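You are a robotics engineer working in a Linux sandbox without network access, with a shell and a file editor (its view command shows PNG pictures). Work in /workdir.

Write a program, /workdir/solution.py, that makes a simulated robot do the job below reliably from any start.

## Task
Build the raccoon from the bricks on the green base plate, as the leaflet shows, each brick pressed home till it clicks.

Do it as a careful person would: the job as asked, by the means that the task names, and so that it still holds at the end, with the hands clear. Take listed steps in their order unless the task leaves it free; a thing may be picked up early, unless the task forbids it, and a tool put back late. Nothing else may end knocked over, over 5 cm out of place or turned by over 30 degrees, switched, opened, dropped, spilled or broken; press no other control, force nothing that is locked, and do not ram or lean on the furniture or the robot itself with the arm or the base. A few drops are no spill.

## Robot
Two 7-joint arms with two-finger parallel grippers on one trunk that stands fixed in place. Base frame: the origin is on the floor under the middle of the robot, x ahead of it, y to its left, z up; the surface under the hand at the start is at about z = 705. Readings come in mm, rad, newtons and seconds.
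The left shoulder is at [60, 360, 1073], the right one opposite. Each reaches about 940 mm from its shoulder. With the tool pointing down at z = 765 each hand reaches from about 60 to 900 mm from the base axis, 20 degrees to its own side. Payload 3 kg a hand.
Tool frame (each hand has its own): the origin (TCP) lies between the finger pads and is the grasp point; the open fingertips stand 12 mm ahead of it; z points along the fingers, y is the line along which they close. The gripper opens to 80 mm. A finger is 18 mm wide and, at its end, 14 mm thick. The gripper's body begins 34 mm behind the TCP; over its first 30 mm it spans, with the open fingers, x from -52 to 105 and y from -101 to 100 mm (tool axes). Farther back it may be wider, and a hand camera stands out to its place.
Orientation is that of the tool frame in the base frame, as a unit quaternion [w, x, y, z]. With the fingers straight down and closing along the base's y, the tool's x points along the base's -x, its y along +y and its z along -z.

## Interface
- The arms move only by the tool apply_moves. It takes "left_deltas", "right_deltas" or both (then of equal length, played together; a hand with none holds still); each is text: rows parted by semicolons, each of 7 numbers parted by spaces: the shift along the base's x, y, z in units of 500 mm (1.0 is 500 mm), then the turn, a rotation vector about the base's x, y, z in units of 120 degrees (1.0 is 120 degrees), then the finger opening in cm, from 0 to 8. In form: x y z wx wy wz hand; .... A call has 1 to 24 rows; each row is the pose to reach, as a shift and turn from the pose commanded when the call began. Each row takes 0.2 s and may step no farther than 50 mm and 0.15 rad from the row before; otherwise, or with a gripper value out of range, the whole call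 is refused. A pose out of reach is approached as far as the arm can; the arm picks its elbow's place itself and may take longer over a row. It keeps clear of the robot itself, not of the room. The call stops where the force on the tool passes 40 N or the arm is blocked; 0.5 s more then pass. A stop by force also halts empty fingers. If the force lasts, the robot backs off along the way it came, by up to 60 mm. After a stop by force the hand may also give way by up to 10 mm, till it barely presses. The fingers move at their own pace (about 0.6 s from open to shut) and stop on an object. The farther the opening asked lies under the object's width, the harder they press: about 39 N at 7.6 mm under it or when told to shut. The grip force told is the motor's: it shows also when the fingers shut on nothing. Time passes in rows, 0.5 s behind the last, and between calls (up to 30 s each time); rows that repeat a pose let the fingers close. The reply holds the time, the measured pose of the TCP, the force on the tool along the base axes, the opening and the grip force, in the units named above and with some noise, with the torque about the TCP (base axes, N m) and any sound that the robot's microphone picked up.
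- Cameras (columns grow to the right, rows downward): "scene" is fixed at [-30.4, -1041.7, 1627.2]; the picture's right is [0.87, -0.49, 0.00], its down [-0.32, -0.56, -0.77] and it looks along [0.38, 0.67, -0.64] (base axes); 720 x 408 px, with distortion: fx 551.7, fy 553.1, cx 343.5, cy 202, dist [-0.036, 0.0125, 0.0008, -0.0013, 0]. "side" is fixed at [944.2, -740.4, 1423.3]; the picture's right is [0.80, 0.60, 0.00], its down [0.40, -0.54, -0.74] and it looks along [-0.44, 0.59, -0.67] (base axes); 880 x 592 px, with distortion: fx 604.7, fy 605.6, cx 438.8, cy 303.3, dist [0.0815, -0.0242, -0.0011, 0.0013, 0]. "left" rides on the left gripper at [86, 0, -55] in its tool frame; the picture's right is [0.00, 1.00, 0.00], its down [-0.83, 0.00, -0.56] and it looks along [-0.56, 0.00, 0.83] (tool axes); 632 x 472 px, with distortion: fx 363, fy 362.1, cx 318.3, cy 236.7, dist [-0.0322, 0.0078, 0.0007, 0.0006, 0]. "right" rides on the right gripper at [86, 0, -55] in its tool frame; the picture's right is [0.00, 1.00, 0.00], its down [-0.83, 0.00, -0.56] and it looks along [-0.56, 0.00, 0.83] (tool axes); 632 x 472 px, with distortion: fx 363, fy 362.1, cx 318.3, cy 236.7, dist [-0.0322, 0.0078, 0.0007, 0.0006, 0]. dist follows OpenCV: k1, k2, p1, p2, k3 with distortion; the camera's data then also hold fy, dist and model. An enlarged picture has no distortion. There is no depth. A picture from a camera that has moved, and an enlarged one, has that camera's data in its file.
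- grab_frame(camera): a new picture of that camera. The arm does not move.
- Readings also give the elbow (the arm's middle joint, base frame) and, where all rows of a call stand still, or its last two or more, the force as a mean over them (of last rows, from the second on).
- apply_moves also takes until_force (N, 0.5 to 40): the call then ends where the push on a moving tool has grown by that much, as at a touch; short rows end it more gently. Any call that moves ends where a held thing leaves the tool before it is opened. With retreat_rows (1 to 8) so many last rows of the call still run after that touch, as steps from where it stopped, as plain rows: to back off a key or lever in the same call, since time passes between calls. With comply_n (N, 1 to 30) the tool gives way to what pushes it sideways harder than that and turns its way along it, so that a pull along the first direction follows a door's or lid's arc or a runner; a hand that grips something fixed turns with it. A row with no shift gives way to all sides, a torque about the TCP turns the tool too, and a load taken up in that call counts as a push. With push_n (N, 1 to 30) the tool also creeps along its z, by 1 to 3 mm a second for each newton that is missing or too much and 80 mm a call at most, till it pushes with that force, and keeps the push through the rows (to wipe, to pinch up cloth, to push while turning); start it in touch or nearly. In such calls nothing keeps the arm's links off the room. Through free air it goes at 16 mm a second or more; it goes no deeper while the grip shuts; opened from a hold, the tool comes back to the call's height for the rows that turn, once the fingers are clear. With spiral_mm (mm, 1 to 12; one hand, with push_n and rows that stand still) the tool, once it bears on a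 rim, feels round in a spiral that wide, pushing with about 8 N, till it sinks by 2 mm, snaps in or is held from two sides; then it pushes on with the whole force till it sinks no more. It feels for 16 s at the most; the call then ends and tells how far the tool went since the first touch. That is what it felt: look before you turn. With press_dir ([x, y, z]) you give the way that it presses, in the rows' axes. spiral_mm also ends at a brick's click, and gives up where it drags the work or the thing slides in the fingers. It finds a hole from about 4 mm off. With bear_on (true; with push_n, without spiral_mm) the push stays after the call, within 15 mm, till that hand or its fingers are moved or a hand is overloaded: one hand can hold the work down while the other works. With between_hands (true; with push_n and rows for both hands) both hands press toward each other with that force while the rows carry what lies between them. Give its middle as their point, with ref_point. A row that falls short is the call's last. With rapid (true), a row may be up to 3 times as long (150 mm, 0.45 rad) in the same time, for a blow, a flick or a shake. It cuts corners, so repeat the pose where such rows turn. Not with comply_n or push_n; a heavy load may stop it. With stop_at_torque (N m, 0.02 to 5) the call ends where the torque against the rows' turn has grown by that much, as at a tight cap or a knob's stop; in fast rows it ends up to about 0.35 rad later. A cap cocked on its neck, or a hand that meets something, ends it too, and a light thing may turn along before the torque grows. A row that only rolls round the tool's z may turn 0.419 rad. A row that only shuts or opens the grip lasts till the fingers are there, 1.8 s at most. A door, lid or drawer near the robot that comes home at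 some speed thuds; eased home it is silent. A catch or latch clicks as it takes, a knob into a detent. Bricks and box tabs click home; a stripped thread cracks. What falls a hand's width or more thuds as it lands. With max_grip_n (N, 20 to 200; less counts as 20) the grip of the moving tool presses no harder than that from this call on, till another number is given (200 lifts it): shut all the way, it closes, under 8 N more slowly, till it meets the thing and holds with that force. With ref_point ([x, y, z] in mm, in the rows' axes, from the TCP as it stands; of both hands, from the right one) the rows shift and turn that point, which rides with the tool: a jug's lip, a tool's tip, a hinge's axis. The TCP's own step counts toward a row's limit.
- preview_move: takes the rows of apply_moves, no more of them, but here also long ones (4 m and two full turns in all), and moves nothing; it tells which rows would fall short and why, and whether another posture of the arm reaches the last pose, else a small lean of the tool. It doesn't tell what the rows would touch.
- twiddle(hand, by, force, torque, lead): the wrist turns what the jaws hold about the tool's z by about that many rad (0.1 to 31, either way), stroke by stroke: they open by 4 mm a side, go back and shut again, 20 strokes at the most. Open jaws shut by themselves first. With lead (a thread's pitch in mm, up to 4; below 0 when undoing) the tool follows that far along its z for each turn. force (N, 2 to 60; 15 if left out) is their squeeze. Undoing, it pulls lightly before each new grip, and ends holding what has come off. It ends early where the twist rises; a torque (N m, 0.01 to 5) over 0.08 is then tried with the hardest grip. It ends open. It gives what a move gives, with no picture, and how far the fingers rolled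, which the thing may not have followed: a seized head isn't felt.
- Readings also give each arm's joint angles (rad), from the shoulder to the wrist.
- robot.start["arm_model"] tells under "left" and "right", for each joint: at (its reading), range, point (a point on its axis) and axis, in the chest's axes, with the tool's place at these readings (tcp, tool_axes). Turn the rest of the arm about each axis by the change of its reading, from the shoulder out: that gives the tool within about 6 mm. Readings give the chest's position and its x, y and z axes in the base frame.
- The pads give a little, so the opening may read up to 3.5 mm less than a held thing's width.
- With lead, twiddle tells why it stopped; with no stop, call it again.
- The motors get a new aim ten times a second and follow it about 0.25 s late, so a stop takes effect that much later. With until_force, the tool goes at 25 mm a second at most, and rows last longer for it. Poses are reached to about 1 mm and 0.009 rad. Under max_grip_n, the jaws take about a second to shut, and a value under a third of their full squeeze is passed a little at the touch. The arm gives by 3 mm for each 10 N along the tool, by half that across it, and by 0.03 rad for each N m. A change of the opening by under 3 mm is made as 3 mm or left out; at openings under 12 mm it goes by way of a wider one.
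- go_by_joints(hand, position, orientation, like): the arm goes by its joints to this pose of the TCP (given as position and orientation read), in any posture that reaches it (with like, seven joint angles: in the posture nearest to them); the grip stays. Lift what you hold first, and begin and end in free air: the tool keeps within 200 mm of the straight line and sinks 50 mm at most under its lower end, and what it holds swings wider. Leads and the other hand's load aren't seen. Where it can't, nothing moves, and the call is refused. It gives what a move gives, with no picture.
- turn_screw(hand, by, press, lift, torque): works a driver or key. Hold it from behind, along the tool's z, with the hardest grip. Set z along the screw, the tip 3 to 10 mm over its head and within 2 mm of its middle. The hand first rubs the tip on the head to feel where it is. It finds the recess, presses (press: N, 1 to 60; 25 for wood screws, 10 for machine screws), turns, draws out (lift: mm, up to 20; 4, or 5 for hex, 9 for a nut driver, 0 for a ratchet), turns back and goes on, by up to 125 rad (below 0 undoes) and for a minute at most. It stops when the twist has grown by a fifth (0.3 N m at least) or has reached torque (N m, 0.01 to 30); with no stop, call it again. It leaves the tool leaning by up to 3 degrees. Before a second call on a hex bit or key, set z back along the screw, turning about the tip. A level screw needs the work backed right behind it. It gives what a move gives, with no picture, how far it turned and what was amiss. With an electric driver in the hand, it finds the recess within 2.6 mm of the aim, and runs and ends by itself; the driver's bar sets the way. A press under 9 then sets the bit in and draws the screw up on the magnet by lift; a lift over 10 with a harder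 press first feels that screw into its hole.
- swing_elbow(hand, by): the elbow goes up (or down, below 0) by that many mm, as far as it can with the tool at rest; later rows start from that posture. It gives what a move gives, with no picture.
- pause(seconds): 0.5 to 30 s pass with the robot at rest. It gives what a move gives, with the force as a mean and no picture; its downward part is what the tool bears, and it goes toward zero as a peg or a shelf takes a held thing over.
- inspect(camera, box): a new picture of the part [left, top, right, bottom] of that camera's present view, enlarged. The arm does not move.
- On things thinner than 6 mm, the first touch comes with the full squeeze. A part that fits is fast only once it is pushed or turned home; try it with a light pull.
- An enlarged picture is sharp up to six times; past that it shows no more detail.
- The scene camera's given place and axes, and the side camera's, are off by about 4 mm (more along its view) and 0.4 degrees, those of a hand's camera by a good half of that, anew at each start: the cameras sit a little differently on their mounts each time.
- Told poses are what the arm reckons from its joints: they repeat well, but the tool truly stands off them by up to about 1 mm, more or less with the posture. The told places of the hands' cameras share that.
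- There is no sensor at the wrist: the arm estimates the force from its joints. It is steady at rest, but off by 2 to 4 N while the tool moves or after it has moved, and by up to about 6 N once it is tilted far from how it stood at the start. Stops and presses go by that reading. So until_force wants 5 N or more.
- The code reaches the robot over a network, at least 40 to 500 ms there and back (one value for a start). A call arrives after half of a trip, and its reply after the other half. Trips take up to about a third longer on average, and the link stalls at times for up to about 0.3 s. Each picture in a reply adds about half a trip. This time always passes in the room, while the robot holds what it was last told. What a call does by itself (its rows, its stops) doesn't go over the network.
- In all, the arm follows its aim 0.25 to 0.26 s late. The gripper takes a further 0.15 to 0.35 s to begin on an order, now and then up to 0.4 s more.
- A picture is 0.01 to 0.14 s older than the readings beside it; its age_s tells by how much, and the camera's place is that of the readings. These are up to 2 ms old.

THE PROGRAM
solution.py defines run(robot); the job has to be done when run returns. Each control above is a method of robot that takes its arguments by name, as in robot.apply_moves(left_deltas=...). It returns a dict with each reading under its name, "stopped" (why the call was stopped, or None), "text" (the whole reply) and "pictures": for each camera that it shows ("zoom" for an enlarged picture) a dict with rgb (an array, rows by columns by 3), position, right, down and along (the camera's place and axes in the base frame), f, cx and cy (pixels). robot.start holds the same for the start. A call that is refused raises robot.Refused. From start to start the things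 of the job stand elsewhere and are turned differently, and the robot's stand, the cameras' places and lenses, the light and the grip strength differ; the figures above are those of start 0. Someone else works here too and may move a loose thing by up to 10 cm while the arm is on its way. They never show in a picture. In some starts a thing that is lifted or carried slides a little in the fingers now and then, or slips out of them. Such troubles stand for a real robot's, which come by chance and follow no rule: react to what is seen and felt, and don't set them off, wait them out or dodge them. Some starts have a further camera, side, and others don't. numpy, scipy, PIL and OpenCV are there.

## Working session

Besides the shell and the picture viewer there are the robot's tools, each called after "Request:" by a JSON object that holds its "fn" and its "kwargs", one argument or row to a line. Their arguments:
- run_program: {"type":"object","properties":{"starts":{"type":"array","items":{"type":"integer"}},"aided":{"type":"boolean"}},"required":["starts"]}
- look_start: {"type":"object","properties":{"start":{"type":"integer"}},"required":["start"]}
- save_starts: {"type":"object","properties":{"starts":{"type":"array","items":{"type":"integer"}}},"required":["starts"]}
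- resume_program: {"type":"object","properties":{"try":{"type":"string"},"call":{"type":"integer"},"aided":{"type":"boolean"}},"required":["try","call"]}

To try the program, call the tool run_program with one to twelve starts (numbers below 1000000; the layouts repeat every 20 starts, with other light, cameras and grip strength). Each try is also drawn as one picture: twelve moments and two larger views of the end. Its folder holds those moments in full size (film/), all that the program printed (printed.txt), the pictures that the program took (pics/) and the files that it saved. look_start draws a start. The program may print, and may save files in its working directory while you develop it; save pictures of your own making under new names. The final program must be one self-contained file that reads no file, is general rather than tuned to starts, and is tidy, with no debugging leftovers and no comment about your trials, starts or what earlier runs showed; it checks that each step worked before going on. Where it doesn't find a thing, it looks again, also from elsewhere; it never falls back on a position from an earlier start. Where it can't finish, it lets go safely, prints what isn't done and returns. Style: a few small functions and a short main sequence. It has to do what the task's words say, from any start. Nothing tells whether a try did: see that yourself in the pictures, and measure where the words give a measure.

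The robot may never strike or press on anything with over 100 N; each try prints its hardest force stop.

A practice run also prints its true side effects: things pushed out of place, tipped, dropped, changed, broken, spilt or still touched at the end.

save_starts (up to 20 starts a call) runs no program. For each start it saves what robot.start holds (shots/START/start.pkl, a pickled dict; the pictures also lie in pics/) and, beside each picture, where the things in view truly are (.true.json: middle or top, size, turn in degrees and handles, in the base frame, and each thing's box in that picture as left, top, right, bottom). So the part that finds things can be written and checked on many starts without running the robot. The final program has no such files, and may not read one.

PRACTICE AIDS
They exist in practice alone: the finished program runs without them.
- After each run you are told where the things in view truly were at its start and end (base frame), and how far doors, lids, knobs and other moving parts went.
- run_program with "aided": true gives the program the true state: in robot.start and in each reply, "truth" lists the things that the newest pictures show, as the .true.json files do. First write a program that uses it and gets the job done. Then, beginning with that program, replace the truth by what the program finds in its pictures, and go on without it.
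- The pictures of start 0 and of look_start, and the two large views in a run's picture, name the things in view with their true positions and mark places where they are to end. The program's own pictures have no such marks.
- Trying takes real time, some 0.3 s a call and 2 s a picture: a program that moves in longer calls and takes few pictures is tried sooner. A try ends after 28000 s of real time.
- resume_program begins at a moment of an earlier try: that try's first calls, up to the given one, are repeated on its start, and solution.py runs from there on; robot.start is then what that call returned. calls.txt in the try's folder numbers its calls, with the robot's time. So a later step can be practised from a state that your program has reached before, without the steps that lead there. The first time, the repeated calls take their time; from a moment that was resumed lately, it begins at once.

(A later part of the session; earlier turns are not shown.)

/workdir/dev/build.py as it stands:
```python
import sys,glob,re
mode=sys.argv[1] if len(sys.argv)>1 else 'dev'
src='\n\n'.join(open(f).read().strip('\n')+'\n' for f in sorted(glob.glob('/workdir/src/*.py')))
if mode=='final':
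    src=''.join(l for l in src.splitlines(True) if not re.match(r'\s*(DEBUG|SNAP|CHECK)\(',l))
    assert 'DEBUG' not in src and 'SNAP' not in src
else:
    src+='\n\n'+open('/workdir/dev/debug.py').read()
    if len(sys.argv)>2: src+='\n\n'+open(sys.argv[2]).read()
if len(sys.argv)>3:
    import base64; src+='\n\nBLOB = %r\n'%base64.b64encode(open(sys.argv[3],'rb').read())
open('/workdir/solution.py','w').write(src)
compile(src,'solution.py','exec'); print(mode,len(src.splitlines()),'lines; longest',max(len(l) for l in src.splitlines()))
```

View /workdir/dev/leaf.png

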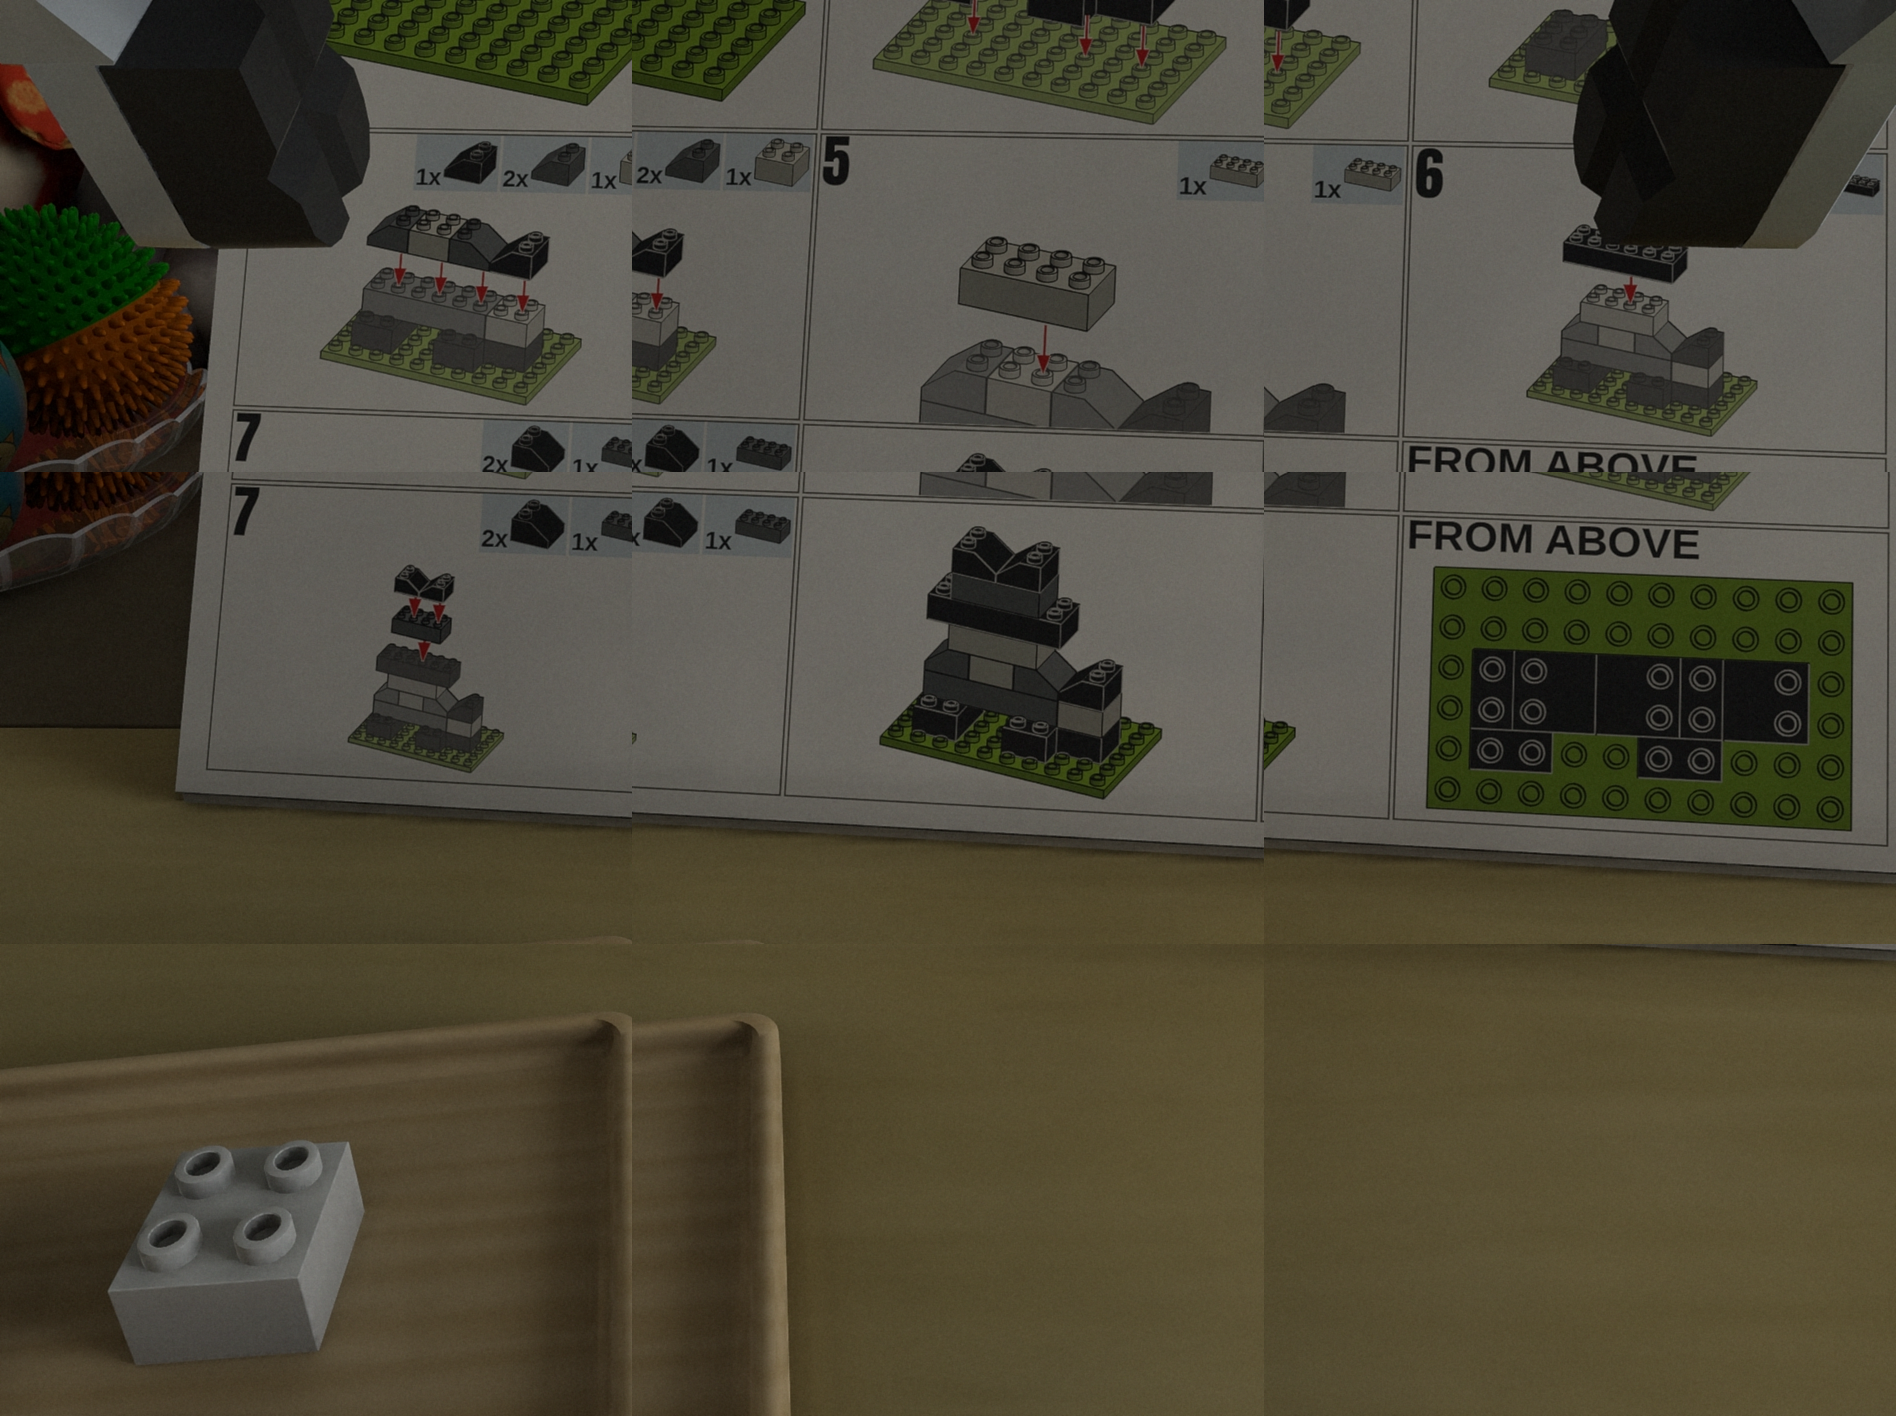

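View /workdir/runs/031_start47/film.png

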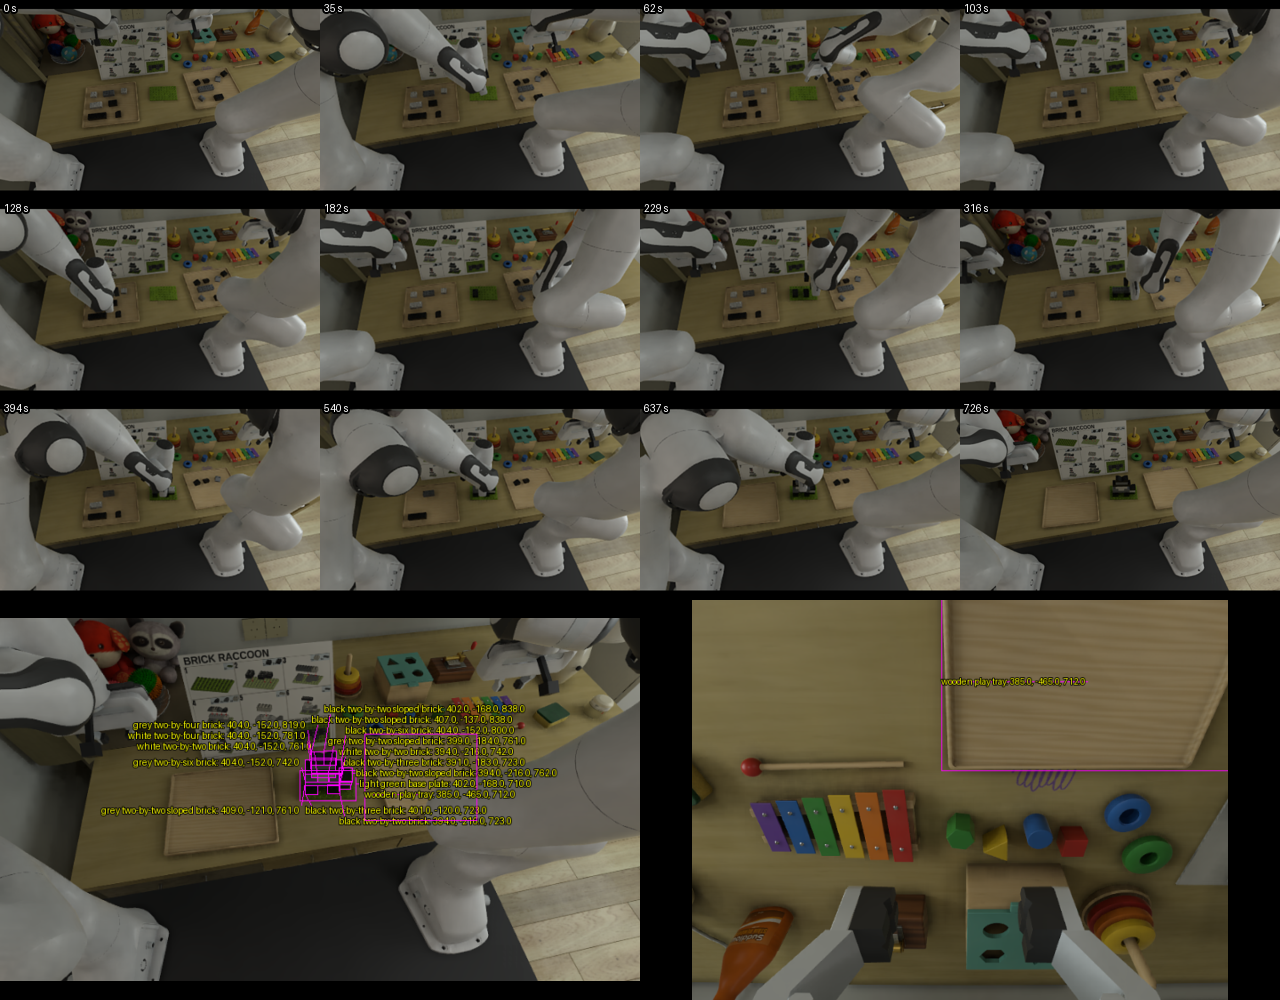

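```bash
cd /workdir && diff -r dev/src dev/src_v6 2>&1 | head; ls; ls dev; python3 dev/build.py final && wc -l solution.py && sed -n 1,330p solution.py
```

```text
diff: dev/src: No such file or directory
dev
pics
runs
shots
solution.py
src
start0
a.jpg
build.py
collect.py
collect2.py
debug.py
drops.py
e1.py
e2.py
e3.py
e4.py
e5.py
e6.py
fk.py
go_on.py
leaf.png
leaf0.png
logs.sh
mont.py
motion0.py
mounts.pkl
post.py
seated.pkl
seated.py
side0.png
side12.png
side18.png
side6.png
src_v1
src_v2
src_v3
src_v4
src_v5
src_v6
summ.py
t1.py
t10.py
t11.py
t12.py
t2.py
t20.py
t21.py
t22.py
t23.py
t24.py
t25.py
t3.py
t4.py
t5.py
t6.py
t7.py
t8.py
t9.py
vt.py
final 1229 lines; longest 120
1229 solution.py
"""Builds the brick raccoon on the green base plate with both arms. Lengths are in mm, angles in rad."""
from collections import namedtuple
from contextlib import suppress
from itertools import combinations_with_replacement, product

import cv2
import numpy as np
from numpy.linalg import inv, norm
from scipy.optimize import least_squares
from scipy.spatial import cKDTree
from scipy.spatial.transform import Rotation

# ---------------------------------------------------------------- poses (4 x 4 matrices)

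X, Y, Z = np.eye(3)


def shift(offset):
    pose = np.eye(4)
    pose[:3, 3] = offset
    return pose


def turn(rotvec):
    pose = np.eye(4)
    pose[:3, :3] = cv2.Rodrigues(np.asarray(rotvec, float))[0]
    return pose


def from_six(six):
    return shift(six[:3]) @ turn(six[3:])


def to_six(pose):
    return np.r_[pose[:3, 3], Rotation.from_matrix(pose[:3, :3]).as_rotvec()]


def apply(pose, points):
    return np.asarray(points) @ pose[:3, :3].T + pose[:3, 3]


def heading(pose):
    return np.arctan2(pose[1, 0], pose[0, 0])


def wrap(angle):
    return (angle + np.pi) % (2 * np.pi) - np.pi


def unit(vectors):
    return vectors / np.maximum(norm(vectors, axis=-1, keepdims=True), 1e-9)


# ---------------------------------------------------------------- shapes

PITCH, HEIGHT, PLATE_HEIGHT = 16.0, 19.2, 6.4
STUD_HEIGHT, STUD_RADIUS, HOLE_RADIUS, BEVEL, FOOT = 4.25, 4.6, 2.88, 0.1, 0.5
WALL, TUBE_RADIUS, BORE_RADIUS = 3.0, 6.6, 4.6
BODY, HOLE, RIM = range(3)
Edges = namedtuple("Edges", "points tangents outward lengths groups")


def line(a, b, outward, group):
    count = max(1, round(norm(b - a) / 3))
    return [(a + (b - a) * (i + 0.5) / count, unit(b - a), outward, 3.0, group) for i in range(count)]


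def circle(middle, radius, group):
    radials = [X * np.cos(angle) + Y * np.sin(angle) for angle in np.arange(12) * np.pi / 6]
    return [(middle + radial * radius, np.cross(Z, radial), radial, 1.6, group) for radial in radials]


class Shape:
    """A convex profile in x and z drawn out along y, with hollow studs on top and tubes in a hollow underneath."""

    def __init__(self, profile, width, studs=(), tubes=()):
        ring = np.array([[x, 0, z] for x, z in profile], float)
        normals = unit(np.cross(np.roll(ring, -1, 0) - ring, -Y))
        self.normals = np.vstack([normals, Y, -Y])
        self.limits = np.r_[(normals * ring).sum(1), width / 2, width / 2]
        front, back = ring - Y * width / 2, ring + Y * width / 2
        self.corners = np.vstack([front, back])
        self.size, self.top = np.ptp(self.corners, axis=0), ring[:, 2].max()
        self.studs = np.array([[x, y, self.top] for x, y in studs]).reshape(-1, 3)
        rows = []
        for a, b in [*zip(front, np.roll(front, 1, 0)), *zip(back, np.roll(back, 1, 0)), *zip(front, back)]:
            outward = self.normals[abs(self.normals @ (a + b) / 2 - self.limits) < 1e-6].sum(0)
            rows += line(*[a, b] - outward * [BEVEL, BEVEL, 0], outward, BODY)
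        for stud in self.studs + Z * STUD_HEIGHT:
            rows += circle(stud, HOLE_RADIUS, HOLE) + circle(stud, STUD_RADIUS, RIM)
        self.hull = np.vstack([self.corners, *[row[0] for row in rows if row[-1] == RIM]])
        for x in tubes:
            rows += circle(X * x + Z * FOOT, BORE_RADIUS, HOLE) + circle(X * x + Z * FOOT, TUBE_RADIUS, RIM)
        for outward in (X, Y, -X, -Y) if len(tubes) else ():
            ends = (outward + np.outer((1, -1), np.cross(Z, outward))) * (self.size / 2 - WALL)
            rows += line(*ends + Z * FOOT, outward, HOLE)
        self.edges = Edges(*map(np.array, zip(*rows)))

    def depth(self, points):
        """How deep the deepest of the points lies inside the body."""
        return (self.limits - points @ self.normals.T).min(1).max()

    def hides(self, eye, points):
        """Tells for each point whether the shape stands between it and the eye."""
        rays = points - eye + 1e-9
        ends = 1 - 0.3 / norm(rays, axis=1)
        slope = rays @ self.normals.T
        cut = (self.limits - 0.05 - self.normals @ eye) / slope
        enter, leave = np.where(slope < 0, cut, 0).max(1), np.where(slope > 0, cut, 9).min(1)
        hidden = enter < np.minimum(leave, ends)
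        slab = np.sort((self.top + np.array([0, STUD_HEIGHT - 0.4]) - eye[2]) / rays[:, 2:], axis=1)
        slab[:, 1] = np.minimum(slab[:, 1], ends)
        studs, flat = (self.studs - eye)[:, :2], rays[:, :2]
        along, square = flat @ studs.T, (flat ** 2).sum(1, keepdims=True)
        nearest = np.clip(along / square, slab[:, :1], slab[:, 1:])
        miss = nearest ** 2 * square - 2 * nearest * along + (studs ** 2).sum(1)
        return hidden | ((miss < STUD_RADIUS ** 2).any(1) & (slab[:, 0] < slab[:, 1]))


def row_of(count):
    return (np.arange(count) - (count - 1) / 2) * PITCH


def block(columns, rows=2, height=HEIGHT):
    half = columns * PITCH / 2 - 0.15
    return Shape([(-half, FOOT), (half, FOOT), (half, height), (-half, height)], rows * PITCH - 0.3,
                 product(row_of(columns), row_of(rows)), row_of(columns - 1) if rows == 2 else ())


PLATE = block(10, 6, PLATE_HEIGHT)
SHAPES = {f"2x{n}": block(n) for n in (2, 3, 4, 6)}
SHAPES["slope"] = Shape([(-15.85, FOOT), (15.85, FOOT), (15.85, HEIGHT), (-0.3, HEIGHT), (-15.85, 6.7)], 31.7,
                        [(8, -8), (8, 8)], [0])


# ---------------------------------------------------------------- fitting shapes to pictures

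SWELL = 0.05, 0.15, 0.15  # how much larger or smaller bodies, holes and rims may look
TONES = np.float32([[1 / 3, 1 / 3, 1 / 3], [0.5, 0.5, -1], [-1, 1, 0]]).T  # from RGB to lightness, warmth, green


class View:
    """An undistorted picture with its camera."""

    def __init__(self, picture, mount_error=np.eye(4)):
        self.told = shift(picture["position"])
        self.told[:3, :3] = np.column_stack([picture[axis] for axis in ("right", "down", "along")])
        self.pose = self.told @ mount_error
        self.eye = self.pose[:3, 3]
        self.f, self.centre = picture["f"], np.array([picture["cx"], picture["cy"]]) - 0.5
        self.rgb = np.asarray(picture["rgb"], np.float32)
        self.size = np.array(self.rgb.shape[1::-1])
        self.smooth = cv2.GaussianBlur(self.rgb, (0, 0), 0.9) + 15
        self.tones = np.log(self.smooth) @ TONES

    def project(self, points):
        local = apply(inv(self.pose), points)
        return local[..., :2] / np.maximum(local[..., 2:], 1) * self.f + self.centre

    def on_level(self, pixels, z):
        flat = (np.asarray(pixels) - self.centre) / self.f
        rays = flat @ self.pose[:3, :2].T + self.pose[:3, 2]
        return self.eye + rays * (z - self.eye[2]) / rays[..., 2:]

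    def scale(self, point):
        """Pixels per mm at a point."""
        return self.f / max((point - self.eye) @ self.pose[:3, 2], 30)

    def shows(self, points, margin=4):
        pixels = self.project(points)
        return ((pixels > margin) & (pixels < self.size - 1 - margin)).all(-1)


def moved(edges, pose):
    return edges._replace(points=apply(pose, edges.points), tangents=edges.tangents @ pose[:3, :3].T,
                          outward=edges.outward @ pose[:3, :3].T)


def visible_edges(view, parts, covers=()):
    """The edge points of parts, given as (shape, pose), that neither they nor the covers hide."""
    edges = Edges(*map(np.concatenate, zip(*[moved(shape.edges, pose) for shape, pose in parts])))
    keep = view.shows(edges.points)
    for shape, pose in [*parts, *covers]:
        keep[keep] = ~shape.hides(apply(inv(pose), view.eye), apply(inv(pose), edges.points[keep]))
    return Edges(*(field[keep] for field in edges))


def sample(image, pixels):
    flat = pixels.reshape(len(pixels), -1, 2).astype(np.float32)
    values = cv2.remap(image, flat, None, cv2.INTER_LINEAR, borderMode=cv2.BORDER_REPLICATE)
    return values.reshape(*pixels.shape[:-1], -1)


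def match_edges(view, edges, spread):
    """Seeks the picture's edge across each edge point. Gives the directions, offsets (px) and qualities."""
    pixels = view.project(edges.points)
    along = view.project(edges.points + edges.tangents * edges.lengths[:, None]) - pixels
    across = unit(along[:, ::-1] * [1, -1])
    outward = view.project(edges.points + edges.outward) - pixels
    brighter = np.sign((outward * across).sum(1)) * (edges.groups == HOLE)
    steps = np.arange(-int(2.5 * spread) - 3, int(2.5 * spread) + 4)
    grid = (pixels[:, None, None] + steps[:, None, None] * across[:, None, None]
            + np.linspace(-0.45, 0.45, 7)[:, None] * along[:, None, None])
    profile = sample(view.smooth, grid).mean(2)
    slope = (profile[:, 2:] - profile[:, :-2]) / 2
    strength = norm(slope @ TONES, axis=2) * (slope.sum(2) * brighter[:, None] >= 0)
    contrast = norm(slope / profile[:, 1:-1] @ TONES, axis=2)[:, 1:-1]
    before, here, after = strength[:, :-2], strength[:, 1:-1], strength[:, 2:]
    offsets = steps[2:-2] + np.clip((after - before) / np.maximum(4 * here - 2 * before - 2 * after, 1e-6), -1, 1)
    quality = (here >= before) * (here > after) * contrast ** 2 / (contrast ** 2 + 0.015 ** 2)
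    quality *= np.exp(-0.5 * (offsets / spread) ** 2)
    best = np.arange(len(pixels)), (quality * np.sqrt(contrast)).argmax(1)
    return across, offsets[best], quality[best]


def align(view, parts, frame, freedom, covers=(), reach=1.0):
    """Moves the parts together onto the picture's edges.

    freedom tells how far they may plausibly shift along and turn about the frame's axes. Blur and light make
    bodies, holes and rims look a little larger or smaller; that is fitted too, so that it does not pass for depth.
    Gives the motion, the share of their edges that was found, and the length of edge in view.
    """
    values, motion = np.zeros(9), np.eye(4)
    stiffness = np.diag(1 / np.square([*freedom, *SWELL]))
    scale = view.scale(frame[:3, 3])
    finest = max(0.9, 0.25 * scale)
    for i, spread in enumerate([*np.geomspace(max(reach * scale, finest), finest, 7), finest, finest, finest]):
        if i in (0, 5):
            seen = visible_edges(view, [(shape, motion @ pose) for shape, pose in parts], covers)
            undo = inv(motion)
            if len(seen.points) < 12:
                return motion, 0.0, 0.0
        edges = moved(seen._replace(points=seen.points + seen.outward * values[6 + seen.groups, None]), motion @ undo)
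        across, offsets, quality = match_edges(view, edges, spread)
        local = apply(inv(view.pose), edges.points)
        pull = np.c_[across, -(across * local[:, :2]).sum(1) / local[:, 2]] @ view.pose[:3, :3].T
        pull *= view.f / local[:, 2:]
        swell = np.eye(3)[edges.groups] * (pull * edges.outward).sum(1, keepdims=True)
        pull = pull @ frame[:3, :3]
        jacobian = np.c_[pull, np.cross(apply(inv(frame), edges.points) - values[:3], pull), swell]
        weighted = jacobian.T * quality / spread ** 2
        values += np.linalg.solve(weighted @ jacobian + stiffness, weighted @ offsets - stiffness @ values)
        motion = frame @ from_six(values[:6]) @ inv(frame)
    return motion, np.average(quality, weights=edges.lengths), edges.lengths.sum()


def edge_maps(view, factor):
    """How clear an edge lies near each pixel of the shrunk picture, for eight directions."""
    small = cv2.resize(view.tones, None, fx=factor, fy=factor, interpolation=cv2.INTER_AREA)
    dx, dy = (cv2.Sobel(small, cv2.CV_32F, *order) / 8 for order in ((1, 0), (0, 1)))
    total = (dx ** 2 + dy ** 2).sum(2)
    clear = total / (total + 0.02 ** 2 + 0.5 * cv2.blur(total, (7, 7)))
    shares = [((dx * np.cos(a) + dy * np.sin(a)) ** 2).sum(2) / (total + 1e-9) for a in np.arange(8) * np.pi / 8]
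    return np.array([cv2.dilate(np.float32(clear * share ** 3), np.ones((2, 2))) for share in shares])


def slide(view, guesses, reach, covers=()):
    """Slides each guess, a list of parts, level to where its edges suit the picture best.

    Gives a score and the shift for each.
    """
    scale = view.scale(guesses[0][0][1][:3, 3])
    factor = min(1, 1.5 / scale)
    pad = int(reach * scale * factor) + 1
    maps = np.pad(edge_maps(view, factor), ((0, 0), (pad, pad + 2), (pad, pad + 2)))
    windows = np.lib.stride_tricks.sliding_window_view(maps, (2 * pad + 1,) * 2, axis=(1, 2))
    results = []
    for parts in guesses:
        edges = visible_edges(view, parts, covers)
        if len(edges.points) < 12:
            results.append((-np.inf, np.eye(4)))
            continue
        pixels = view.project(edges.points)
        along = view.project(edges.points + edges.tangents) - pixels
        direction = np.round(np.arctan2(along[:, 0], -along[:, 1]) * 8 / np.pi).astype(int) % 8
        columns, rows = np.round((pixels + 0.5) * factor).astype(int).T
        scores = np.tensordot(np.float32(edges.lengths), windows[direction, rows, columns], 1)
        step = (np.array(np.unravel_index(scores.argmax(), scores.shape))[::-1] - pad) / factor
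        middle = edges.points.mean(0)
        results.append((scores.max() - 0.3 * edges.lengths.sum(),
                        shift(view.on_level(view.project(middle) + step, middle[2]) - middle)))
    return results


Fit = namedtuple("Fit", "score index pose quality")


def best_fits(view, guesses, reach, freedom, covers=(), tries=3):
    """Fits the most promising guesses, given as (parts, pose), to the picture. Gives the fits, the best one first.

    The freedom counts about upright axes that turn with the guess.
    """
    placed = [[(shape, pose @ place) for shape, place in parts] for parts, pose in guesses]
    slid = slide(view, placed, reach, covers)
    fits = []
    for i in np.argsort([-score for score, _ in slid])[:tries]:
        step = slid[i][1]
        pose = step @ guesses[i][1]
        frame = shift(pose[:3, 3]) @ turn(Z * heading(pose))
        motion, quality, length = align(view, [(s, step @ p) for s, p in placed[i]], frame, freedom, covers)
        fits.append(Fit((quality - 0.55) * length if length else -np.inf, i, motion @ pose, quality))
    return sorted(fits, key=lambda fit: -fit.score)


def locate(*arguments, **options):
    return best_fits(*arguments, **options)[0]


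def alone(shape):
    return [(shape, np.eye(4))]


# ---------------------------------------------------------------- telling things apart

Brick = namedtuple("Brick", "kind pose shade")
SHADES = {"black": -0.6, "grey": 0.0, "white": 0.38}
FAIR_FIT, GOOD_FIT, CLOSE_FIT = 0.6, 0.65, 0.72


def colour_masks(view):
    """The colourless and the light green pixels, judged against the wood that fills most of the picture."""
    _, warm, green = cv2.split(cv2.GaussianBlur(view.tones, (0, 0), 1))
    woody = warm - 1.5 * green
    wood = (woody > 0.3) & (green < 0.02)
    level, tint = (np.median(woody[wood]), np.median(green[wood])) if wood.mean() > 0.03 else (0.55, -0.1)
    lime = (green > tint + 0.18) & (green < tint + 0.45) & (warm > level - 0.3)
    return (woody < level - 0.27) & (woody > level - 0.85) & ~lime, lime


def outline_mask(view, parts, grow=0):
```

```bash
cd /workdir && sed -n 330,780p solution.py
```

```text
def outline_mask(view, parts, grow=0):
    mask = np.zeros(view.size[::-1], np.uint8)
    for shape, pose in parts:
        corners = np.clip(view.project(apply(pose, shape.corners)), -20000, 20000)
        cv2.fillConvexPoly(mask, cv2.convexHull(np.int32(np.round(corners))), 1)
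    return cv2.distanceTransform(1 - mask, cv2.DIST_L2, 3) <= grow


def shade(view, shape, pose):
    """How light a brick's stud rims, which catch little glare, are against the wood around it."""
    scale = view.scale(pose[:3, 3])
    near, far = (outline_mask(view, [(shape, pose)], grow * scale) for grow in (3, 14))
    around = far & ~near
    wood = around & ~colour_masks(view)[0]
    angles = np.arange(24) * np.pi / 12
    ring = np.c_[np.cos(angles), np.sin(angles), 0 * angles] * (STUD_RADIUS + HOLE_RADIUS) / 2
    rims = (shape.studs[:, None] + ring + Z * STUD_HEIGHT).reshape(-1, 3)
    light = view.tones[..., 0]
    return (np.median(sample(light, view.project(apply(pose, rims))[None]))
            - np.median(light[wood if wood.any() else around]))


def recognise(view, spot, covers=()):
    """The upright brick that covers a spot, or None."""
    guesses, kinds = [], []
    for kind, shape in SHAPES.items():
        spare = round(shape.size[0] / PITCH) - 2
        span = {"2x2": np.pi / 2, "slope": 2 * np.pi}.get(kind, np.pi)
        for angle, along in product(np.arange(0, span, np.pi / (18 + 5 * spare)), np.arange(spare + 1) - spare / 2):
            guesses.append((alone(shape), shift(spot) @ turn(Z * angle) @ shift(X * along * PITCH)))
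            kinds.append(kind)
    fit = locate(view, guesses, 10, [5, 5, 3, 0.003, 0.003, 0.2], covers, tries=14)
    kind = kinds[fit.index]
    return Brick(kind, fit.pose, shade(view, SHAPES[kind], fit.pose)) if fit.quality > GOOD_FIT else None


def tumbled_fits(view, shape, point, covers):
    """The likeliest poses of a brick that lies anyhow, with one of its axes about level.

    point is where its middle would be if it lay flat. One that stands taller has it higher up the line of sight.
    """
    rolls, yaws = (np.linspace(0, 2 * np.pi, n, endpoint=False) for n in (24, 24 + 6 * round(shape.size[0] / PITCH)))
    guesses = []
    for axis, roll in product((0 * X, Y, Z), rolls):
        attitude = turn(X * roll) @ turn(np.pi / 2 * axis) @ shift(-Z * HEIGHT / 2)
        rise = max(0, -apply(attitude, shape.hull)[:, 2].min() - PITCH)
        middle = view.on_level(view.project(point), point[2] + rise)
        guesses += [(alone(shape), shift(middle) @ turn(Z * yaw) @ attitude) for yaw in yaws]
    return best_fits(view, guesses, 20, [8, 8, 8, 0.2, 0.2, 0.2], covers, tries=40)


# ---------------------------------------------------------------- the hands

DOWN = turn(Y * np.pi)
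FINGER = Shape([(-10.5, -12.5), (10.5, -12.5), (10.5, 50), (-10.5, 50)], 27)
BULGES = np.array([[53, 0, 34], [-105, 0, 34], [0, 102, 34], [0, -102, 34], [66, 0, 90]])  # of the gripper and wrist


class Setback(Exception):
    """Something went wrong that may be tried again."""


class Hopeless(Exception):
    """The job cannot be finished."""


class Hand:
    """One arm. Its poses are upright when the fingers point down; the camera then sits toward their -x."""

    def __init__(self, robot, name, sounds):
        self.robot, self.name, self.side, self.sounds = robot, name, 1 if name == "left" else -1, sounds
        self.shoulder = np.add(robot.start["chest position"], robot.start["arm_model"][name]["point"][0])
        self.read(robot.start)
        self.aim, self.grip, self.last_move = self.pose, self.opening, 0
        self.lens = View(robot.start["pictures"][name])
        self.camera, self.mount_error = inv(self.pose) @ self.lens.pose, np.eye(4)
        self.load = []  # the brick that it holds, as (shape, pose before the camera)
        self.origin = None  # the pose at which it took that brick

    def read(self, reply):
        attitude = Rotation.from_quat(np.roll(reply[f"{self.name}_orientation"], -1)).as_rotvec()
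        self.pose = shift(reply[f"{self.name}_position"]) @ turn(attitude) @ DOWN
        self.opening, self.force = reply[f"{self.name}_opening"], np.array(reply[f"{self.name}_ft_force"])
        self.joints, self.elbow = reply[f"{self.name}_joint angles"], np.array(reply[f"{self.name}_elbow"])
        self.stopped = reply.get("stopped")

    def call(self, control, **arguments):
        try:
            reply = getattr(self.robot, control)(**arguments)
        except self.robot.Refused as refusal:
            raise Setback(f"{control} was refused: {refusal}") from refusal
        self.sounds.append(str(reply.get("heard")))
        return reply

    def clicks(self):
        """How many bricks were heard to click home, less those that popped off again."""
        return sum(sound.count("click") - sound.count("pop") for sound in self.sounds)

    def outward(self, pose):
        """The level way from the shoulder to a pose."""
        return (pose[:3, 3] - self.shoulder) * [1, 1, 0]

    def bearing(self, point):
        return np.arctan2(*(point - self.shoulder)[1::-1])

    def wrist(self, pose):
        """How far the wrist is turned from the middle of its range."""
        return wrap(heading(pose) - self.bearing(pose[:3, 3]) + self.side * np.pi / 4)

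    def kept_out(self, pose):
        """The pose, shifted outward if it is so close to the shoulder that the arm would have to fold too tightly."""
        return shift(unit(self.outward(pose)) * max(0, 330 - norm(self.outward(pose)))) @ pose

    def path(self, waypoints, stride, swing):
        """Poses along straight lines from the first waypoint on, turning the way round that the wrist allows."""
        knots, poses = [], []
        for pose in waypoints:
            yaw = self.bearing(pose[:3, 3]) + self.wrist(pose) - self.side * np.pi / 4
            knots.append(np.r_[pose[:3, 3], yaw, to_six(turn(-Z * yaw) @ pose)[3:]])
        for a, b in zip(knots, knots[1:]):
            count = 1 + int(max(norm((b - a)[:3]) / stride, (abs(b[3] - a[3]) + norm((b - a)[4:])) / swing))
            poses += [shift(k[:3]) @ turn(Z * k[3]) @ turn(k[4:]) for k in np.linspace(a, b, count + 1)[1:]]
        return poses

    def rows(self, poses):
        rows, last = [], np.zeros(3)
        for pose in poses:
            short = to_six(pose @ inv(self.aim))[3:]
            last = min(short, short - 2 * np.pi * unit(short), key=lambda rotvec: norm(rotvec - last))
            rows.append([*(pose - self.aim)[:3, 3] / 500, *last / np.radians(120), min(self.grip, 80) / 10])
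        return {f"{self.name}_deltas": ";".join(" ".join(f"{value:.6f}" for value in row) for row in rows)}

    def can_reach(self, *waypoints):
        with suppress(Setback):
            rows = self.rows(self.path([self.aim, *waypoints], 120, 0.7))
            return "fall short" not in self.call("preview_move", **rows)["text"]

    def move(self, *waypoints, grip=None, stride=45, pressing=False, **options):
        """Moves through the waypoints and tells whether it arrived."""
        self.grip, self.last_move = self.grip if grip is None else grip, len(self.sounds)
        poses = self.path([self.aim, *(waypoints or [self.aim])], stride, 0.14)
        for i in range(0, len(poses), 22):
            part = poses[i:i + 22]
            self.read(self.call("apply_moves", **self.rows(part), **options))
            miss = to_six(inv(part[-1]) @ self.pose)
            arrived = not self.stopped and norm(miss[:3]) < 2 and norm(miss[3:]) < 0.015
            if pressing and not self.stopped:
                self.aim = part[-1]
            else:
                self.aim = part[-1] @ from_six(0.4 * miss) if arrived else self.pose
            if self.load and self.opening < 20:
                self.load = []
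                raise Setback("the brick slipped out of the fingers")
            if self.stopped or norm(miss[:3]) > 20:
                break
        return arrived

    def untwist(self, height):
        """Brings the arm back to its usual posture, straight ahead of its shoulder at this height."""
        home = shift([*self.shoulder[:2] + [540, 0], height])
        if self.move(home):
            self.raise_elbow()
        with suppress(Setback):
            self.read(self.call("go_by_joints", hand=self.name, position=home[:3, 3].tolist(),
                                orientation=[0, 0, 1, 0], like=[0, 0.1, 0, 2.1, 0, 0.9, 0]))
            self.aim = self.pose

    def twisted(self):
        """Tells whether the upper arm or the wrist has turned so far that the arm may get stuck."""
        return abs(self.joints[2]) > 1.4 or abs(self.joints[4]) > 2

    def raise_elbow(self):
        """Swings the elbow back up where it has drifted aside."""
        if abs(np.cross(unit(self.outward(self.pose)), self.elbow - self.shoulder)[2]) > 100:
            with suppress(Setback):
                self.read(self.call("swing_elbow", hand=self.name, by=150))

    def look(self, points=None):
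        """A picture, enlarged to show these points."""
        size = self.lens.size
        low, high = 0 * size, size
        if points is not None:
            as_at_first = self.lens.pose @ inv(self.pose @ self.camera)
            pixels = np.clip(self.lens.project(apply(as_at_first, points)), 0, size)
            low, high = pixels.min(0), pixels.max(0)
        span = size * np.clip(((high - low) / size).max(), 0.15, 1)
        corner = np.clip((low + high - span) / 2, 0, size - span)
        reply = self.call("inspect", camera=self.name, box=[int(value) for value in (*corner, *corner + span)])
        view = View(reply["pictures"]["zoom"], self.mount_error)
        self.camera = inv(self.pose) @ view.pose
        return view

    def facing(self, point, distance, yaw=0.0, lean=0.0, roll=0.0):
        """The pose from which the camera has a point before it. Yaw and roll count toward the other arm."""
        attitude = turn(Z * (self.bearing(point) - self.side * yaw)) @ turn(Y * lean + X * self.side * roll)
        return shift(point) @ attitude @ shift(-apply(self.camera, distance * unit(Z - 0.12 * Y)))

    def held(self):
        """The pose of the brick in the hand."""
        return self.camera @ self.load[0][1]

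    def hang(self, pose):
        """How far the gripper's body or its load reach below the grasp point."""
        points = np.vstack([BULGES, *[apply(self.camera @ place, shape.hull) for shape, place in self.load]])
        return -(points @ pose[2, :3]).min()

    def fingers(self):
        return [(FINGER, self.pose @ shift(Y * side * (self.opening / 2 + 13.5))) for side in (1, -1)]

    def covers(self):
        """What of the hand and its load may hide things from its camera."""
        return self.fingers() + [(shape, self.pose @ self.camera @ place) for shape, place in self.load]


def clearance(pose, opening, points):
    """How far the points stay from the fingers, the gripper, its camera and the wrist on their way in to a pose."""
    x, y, z = apply(inv(pose), points).T
    gap = opening / 2
    boxes = [(-9, 9, gap, gap + 15.5, -12), (-10, 10, gap, gap + 19, 3), (-11, 11, gap, gap + 27, 14),
             (-35, 35, -9, 102, 34), (-105, 53, -9, 35, 34), (-66, 66, -9, 66, 90)]
    return min(np.max([back - x, x - front, inner - abs(y), abs(y) - outer, bottom - z], 0).min(initial=99)
               for back, front, inner, outer, bottom in boxes)


# ---------------------------------------------------------------- the table, and moving over it

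Step = namedtuple("Step", "colour kind pose")
TABLE_GUESS = 705.0

# The leaflet's bricks in its order: colour, kind, layer, place in studs from the plate's middle, turn in degrees.
RACCOON = [Step(colour, kind, shift([x * PITCH, y * PITCH, PLATE_HEIGHT + layer * HEIGHT]) @ turn(Z * np.radians(yaw)))
           for colour, kind, layer, x, y, yaw in [
               ("black", "2x3", 0, -3, -0.5, 90), ("black", "2x3", 0, 1, -0.5, 90), ("black", "2x2", 0, 3, 0, 0),
               ("grey", "2x6", 1, -1, 0, 0), ("white", "2x2", 1, 3, 0, 0),
               ("grey", "slope", 2, -3, 0, 0), ("white", "2x2", 2, -1, 0, 0),
               ("grey", "slope", 2, 1, 0, 180), ("black", "slope", 2, 3, 0, 0),
               ("white", "2x4", 3, -1, 0, 0),
               ("black", "2x6", 4, -1, 0, 0),
               ("grey", "2x4", 5, -1, 0, 0), ("black", "slope", 6, -2, 0, 180), ("black", "slope", 6, 0, 0, 0)]]


class Site:
    """What is known of the table: the plate with what is built on it, and the loose bricks."""

    def __init__(self):
        self.pose, self.built, self.loose, self.todo = None, alone(PLATE), [], list(RACCOON)
        self.spots = []  # where bricks have lain in the trays
        self.bumps = []  # where the fingers met something
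        self.doubts = []  # where a brick was not found from close by
        self.last_seen = None  # where a brick that is not accounted for was last

    def table(self):
        return TABLE_GUESS if self.pose is None else self.pose[2, 3]

    def parts(self):
        return [] if self.pose is None else [(shape, self.pose @ place) for shape, place in self.built]

    def everything(self, but=None):
        return self.parts() + [(SHAPES[brick.kind], brick.pose) for brick in self.loose if brick is not but]

    def obstacles(self, near, but=None, radius=200):
        """Points on what stands near a pose."""
        points = np.vstack([apply(pose, shape.edges.points) for shape, pose in self.everything(but)] + self.bumps)
        return points[norm(points[:, :2] - near[:2, 3], axis=1) < radius]

    def has_room_for(self, shape, pose):
        """Tells whether a brick could lie so, without being sunk into the table or another brick."""
        points = apply(pose, np.vstack([shape.edges.points, Z * HEIGHT / 2]))
        return (points[:, 2].min() > self.table() - 6
                and all(other.depth(apply(inv(place), points)) < 5 for other, place in self.everything()))

    def stands_free(self, brick):
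        """Tells whether an upright brick stands on the table or in a tray, away from the plate."""
        place = apply(inv(self.pose), brick.pose[:3, 3])
        return -4 < place[2] < 11 and (abs(place) > PLATE.size / 2 + 15)[:2].any()

    def crowding(self):
        """The bricks outside the trays that the hand could no longer get at beside the finished model."""
        return [brick for brick in self.loose
                if brick.pose[2, 3] < self.table() + 3 and norm((brick.pose - self.pose)[:2, 3]) < 180]

    def safe_height(self):
        """The height at which a hand passes over everything with a brick."""
        return self.table() + max(100, self.built[-1][1][2, 3] + HEIGHT + 55)

    def lacks(self, kind):
        """Tells whether a brick of this kind that is still to be built in has not been found."""
        return sum(step.kind == kind for step in self.todo) > sum(brick.kind == kind for brick in self.loose)

    def suitable(self, step):
        """The loose bricks that suit a step. Where all of a kind are known, their order of shade tells the colours."""
        same = sorted((brick for brick in self.loose if brick.kind == step.kind), key=lambda brick: brick.shade)
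        colours = sorted((other.colour for other in self.todo if other.kind == step.kind), key=SHADES.get)
        if len(same) != len(colours):
            colours = [min(colours, key=lambda colour: abs(SHADES[colour] - brick.shade)) for brick in same]
        return [brick for brick, colour in zip(same, colours) if colour == step.colour]


def at_height(pose, z):
    return shift(Z * (z - pose[2, 3])) @ pose


def way_up(hand, site, pose):
    """Waypoints from a pose up to the travelling height. Close to its shoulder an arm has to stay low."""
    extra = max(0, hand.hang(pose) - 25)
    low = at_height(pose, max(pose[2, 3], site.table() + 60 + extra))
    return [low, hand.kept_out(low), at_height(hand.kept_out(low), max(low[2, 3], site.safe_height() + extra))]


def way_across(hand, site, goal):
    """Waypoints from above the hand, past its shoulder at a distance, and down to a goal."""
    start, down = way_up(hand, site, hand.aim)[-1], way_up(hand, site, goal)[::-1]
    nearest = min(hand.path([start, down[0]], 20, 1), key=lambda pose: norm(hand.outward(pose)))
    return [start, hand.kept_out(nearest), *down, goal]


def reachable(hand, site, goal):
    return hand.can_reach(*way_across(hand, site, goal))


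def travel(hand, site, goal, grip=None):
    """Goes up, across and down to a goal, if need be again from a better posture. Tells whether it arrived."""
    for stuck in (False, True):
        hand.move(*way_up(hand, site, hand.aim))
        if hand.stopped:
            return False
        if stuck or hand.twisted():
            hand.untwist(site.table() + 320)
        hand.raise_elbow()
        if hand.move(*way_across(hand, site, goal), grip=grip) or hand.stopped:
            return not hand.stopped
    return False


def arrive(hand, site, goal, grip=None):
    if not travel(hand, site, goal, grip):
        raise Setback("the hand does not get to its place")


def make_way(hand, site, *places):
    """Takes a hand up and out to its own side, away from the plate and from these places."""
    plate, *others = [hand.side * pose[1, 3] for pose in (np.eye(4) if site.pose is None else site.pose, *places)]
    goal = shift([420, hand.side * min(max([plate, *others]) + 430, plate + 600), site.table() + 290])
    if norm((goal - hand.pose)[:3, 3]) > 40:
        travel(hand, site, goal)


def hand_for(hands, site, spot):
    """The hand that works on a spot's side of the plate, after the other one has made way."""
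    hand, other = hands if spot[1] > site.pose[1, 3] else hands[::-1]
    make_way(other, site)
    return hand


def overlook(hand, site, spot, distance=430, yaw=None):
    """Brings the camera above a spot, as steeply as the arm's reach allows, or at a slant from a given side."""
    point = np.array([*spot[:2], site.table()])
    for lean in (0.6, 0.3, 0, -0.3) if yaw is None else (0,):
        goal = hand.facing(point, distance, hand.side * hand.bearing(point) / 2 if yaw is None else yaw, lean)
        goal = at_height(goal, max(goal[2, 3], site.safe_height()))
        if reachable(hand, site, goal):
            return travel(hand, site, goal)


# ---------------------------------------------------------------- finding the plate

def corners(parts, margin):
    points = np.vstack([apply(pose, shape.corners) for shape, pose in parts])
    return (points[:, None] + margin * np.vstack([np.eye(3), -np.eye(3)])).reshape(-1, 3)


def plate_guesses(view, z):
    """Poses for light green patches of about the plate's size, with its long side running to the right."""
    lime = cv2.morphologyEx(np.uint8(colour_masks(view)[1]), cv2.MORPH_OPEN, np.ones((3, 3)))
    count, labels = cv2.connectedComponents(cv2.dilate(lime, np.ones((25, 25))))
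    for label in range(1, count):
        points = view.on_level(np.argwhere((labels == label) & (lime > 0))[:, ::-1], z + PLATE_HEIGHT)
        middle, sides, angle = cv2.minAreaRect(np.float32(points[:, :2]))
        if np.allclose(sorted(sides), PLATE.size[1::-1], rtol=0.25):
            yield shift([*middle, z]) @ turn(Z * (np.radians(angle + 90 * (sides[0] < sides[1])) % np.pi - np.pi))


def fit_plate(hand, site, guesses, reach):
    """Looks at the plate with what is built on it. Gives the picture and the fit, which is None if it is not there."""
    covers = hand.covers()
    view = hand.look(corners([(shape, guesses[0] @ place) for shape, place in site.built], reach + 6))
    fit = locate(view, [(site.built, guess) for guess in guesses], reach, [5, 5, 5, 0.02, 0.02, 0.05], covers)
    plate, *bricks = [(shape, fit.pose @ place) for shape, place in site.built]
    scale = view.scale(fit.pose[:3, 3])
    near, far = (outline_mask(view, [plate], grow * scale) for grow in (4, 16))
    around = far & ~near & ~outline_mask(view, bricks + covers, 5 * scale)
    green_around = (colour_masks(view)[1] & around).sum() / max(1, around.sum())
    return view, fit if fit.quality > FAIR_FIT and green_around < 0.08 else None


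def find_plate(hand, site):
    """Searches the table for the plate, beginning where it was last seen."""
    spots = [(450, 0), (400, -150), (400, 150), (550, -250), (550, 250)]
    yaws = np.add.outer([0, np.pi] if len(site.built) > 1 else [0], [0, -0.06, 0.06]).ravel()
    for spot in spots if site.pose is None else [site.pose[:2, 3], *spots]:
        overlook(hand, site, spot)
        for guess in plate_guesses(hand.look(), site.table()):
            overlook(hand, site, guess[:2, 3], site.safe_height() - site.table() + 160)
            guesses = [guess @ shift(Z * z) @ turn(Z * yaw) for z, yaw in product((0, -7, 7), yaws)]
            _, fit = fit_plate(hand, site, guesses, 15)
            if fit:
                site.pose = fit.pose
                return
    raise Setback("the base plate was not found")


def calibrate(hand, site):
    """Finds how the hand's camera really sits, from the plate seen from four sides. Tells whether that worked."""
    seen = []
    for attitude in ((-1.2, 0, 0), (0, 0, -0.55), (0.5, -0.2, 0), (1.9, 0, 0)):
        travel(hand, site, hand.facing(site.pose[:3, 3], 190, *attitude))
        view, fit = fit_plate(hand, site, [shift(Z * z) @ site.pose for z in (0, -4, 4, -8, 8, -12, 12)], 11)
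        if fit:
            seen.append((view.told, inv(view.pose) @ fit.pose))

    def plate(values):
        return shift(site.pose[:3, 3] + values[6:9]) @ turn(Z * (heading(site.pose) + values[9]))

    def misses(values):
        error = from_six(values[:6])
        return np.concatenate([values[:6] / [3, 3, 5, 0.005, 0.005, 0.005]]
                              + [to_six(inv(plate(values)) @ told @ error @ local) / np.repeat([0.25, 0.002], 3)
                                 for told, local in seen])

    result = least_squares(misses, np.zeros(10), x_scale=[1, 1, 1, 0.01, 0.01, 0.01, 1, 1, 1, 0.01])
    if len(seen) < 4 or abs(result.fun).max() > 6:
        return False
    hand.mount_error, site.pose = from_six(result.x[:6]), plate(result.x)
    return True


# ---------------------------------------------------------------- finding the loose bricks

STATIONS = np.array([(40, 320), (40, -340), (0, 0), (-60, 320), (-60, -340), (140, 320), (140, -340), (40, -480),
                     (0, 130), (130, -60)])  # the spots to look down on, from the plate's middle


def patches(view, parts, margin):
    """The colourless patches of a few bricks' size at most, apart from these parts: their labels and their depth."""
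    plain = np.uint8(colour_masks(view)[0] & ~outline_mask(view, parts, margin))
    _, labels, stats, _ = cv2.connectedComponentsWithStats(plain)
    whole = (stats[:, :2] > 0).all(1) & (stats[:, :2] + stats[:, 2:4] < view.size).all(1) & (stats[:, 4] < 12000)
    return labels, cv2.distanceTransform(np.uint8(plain & whole[labels]), cv2.DIST_L2, 3)


def zoom_on(hand, view, mask, point):
```

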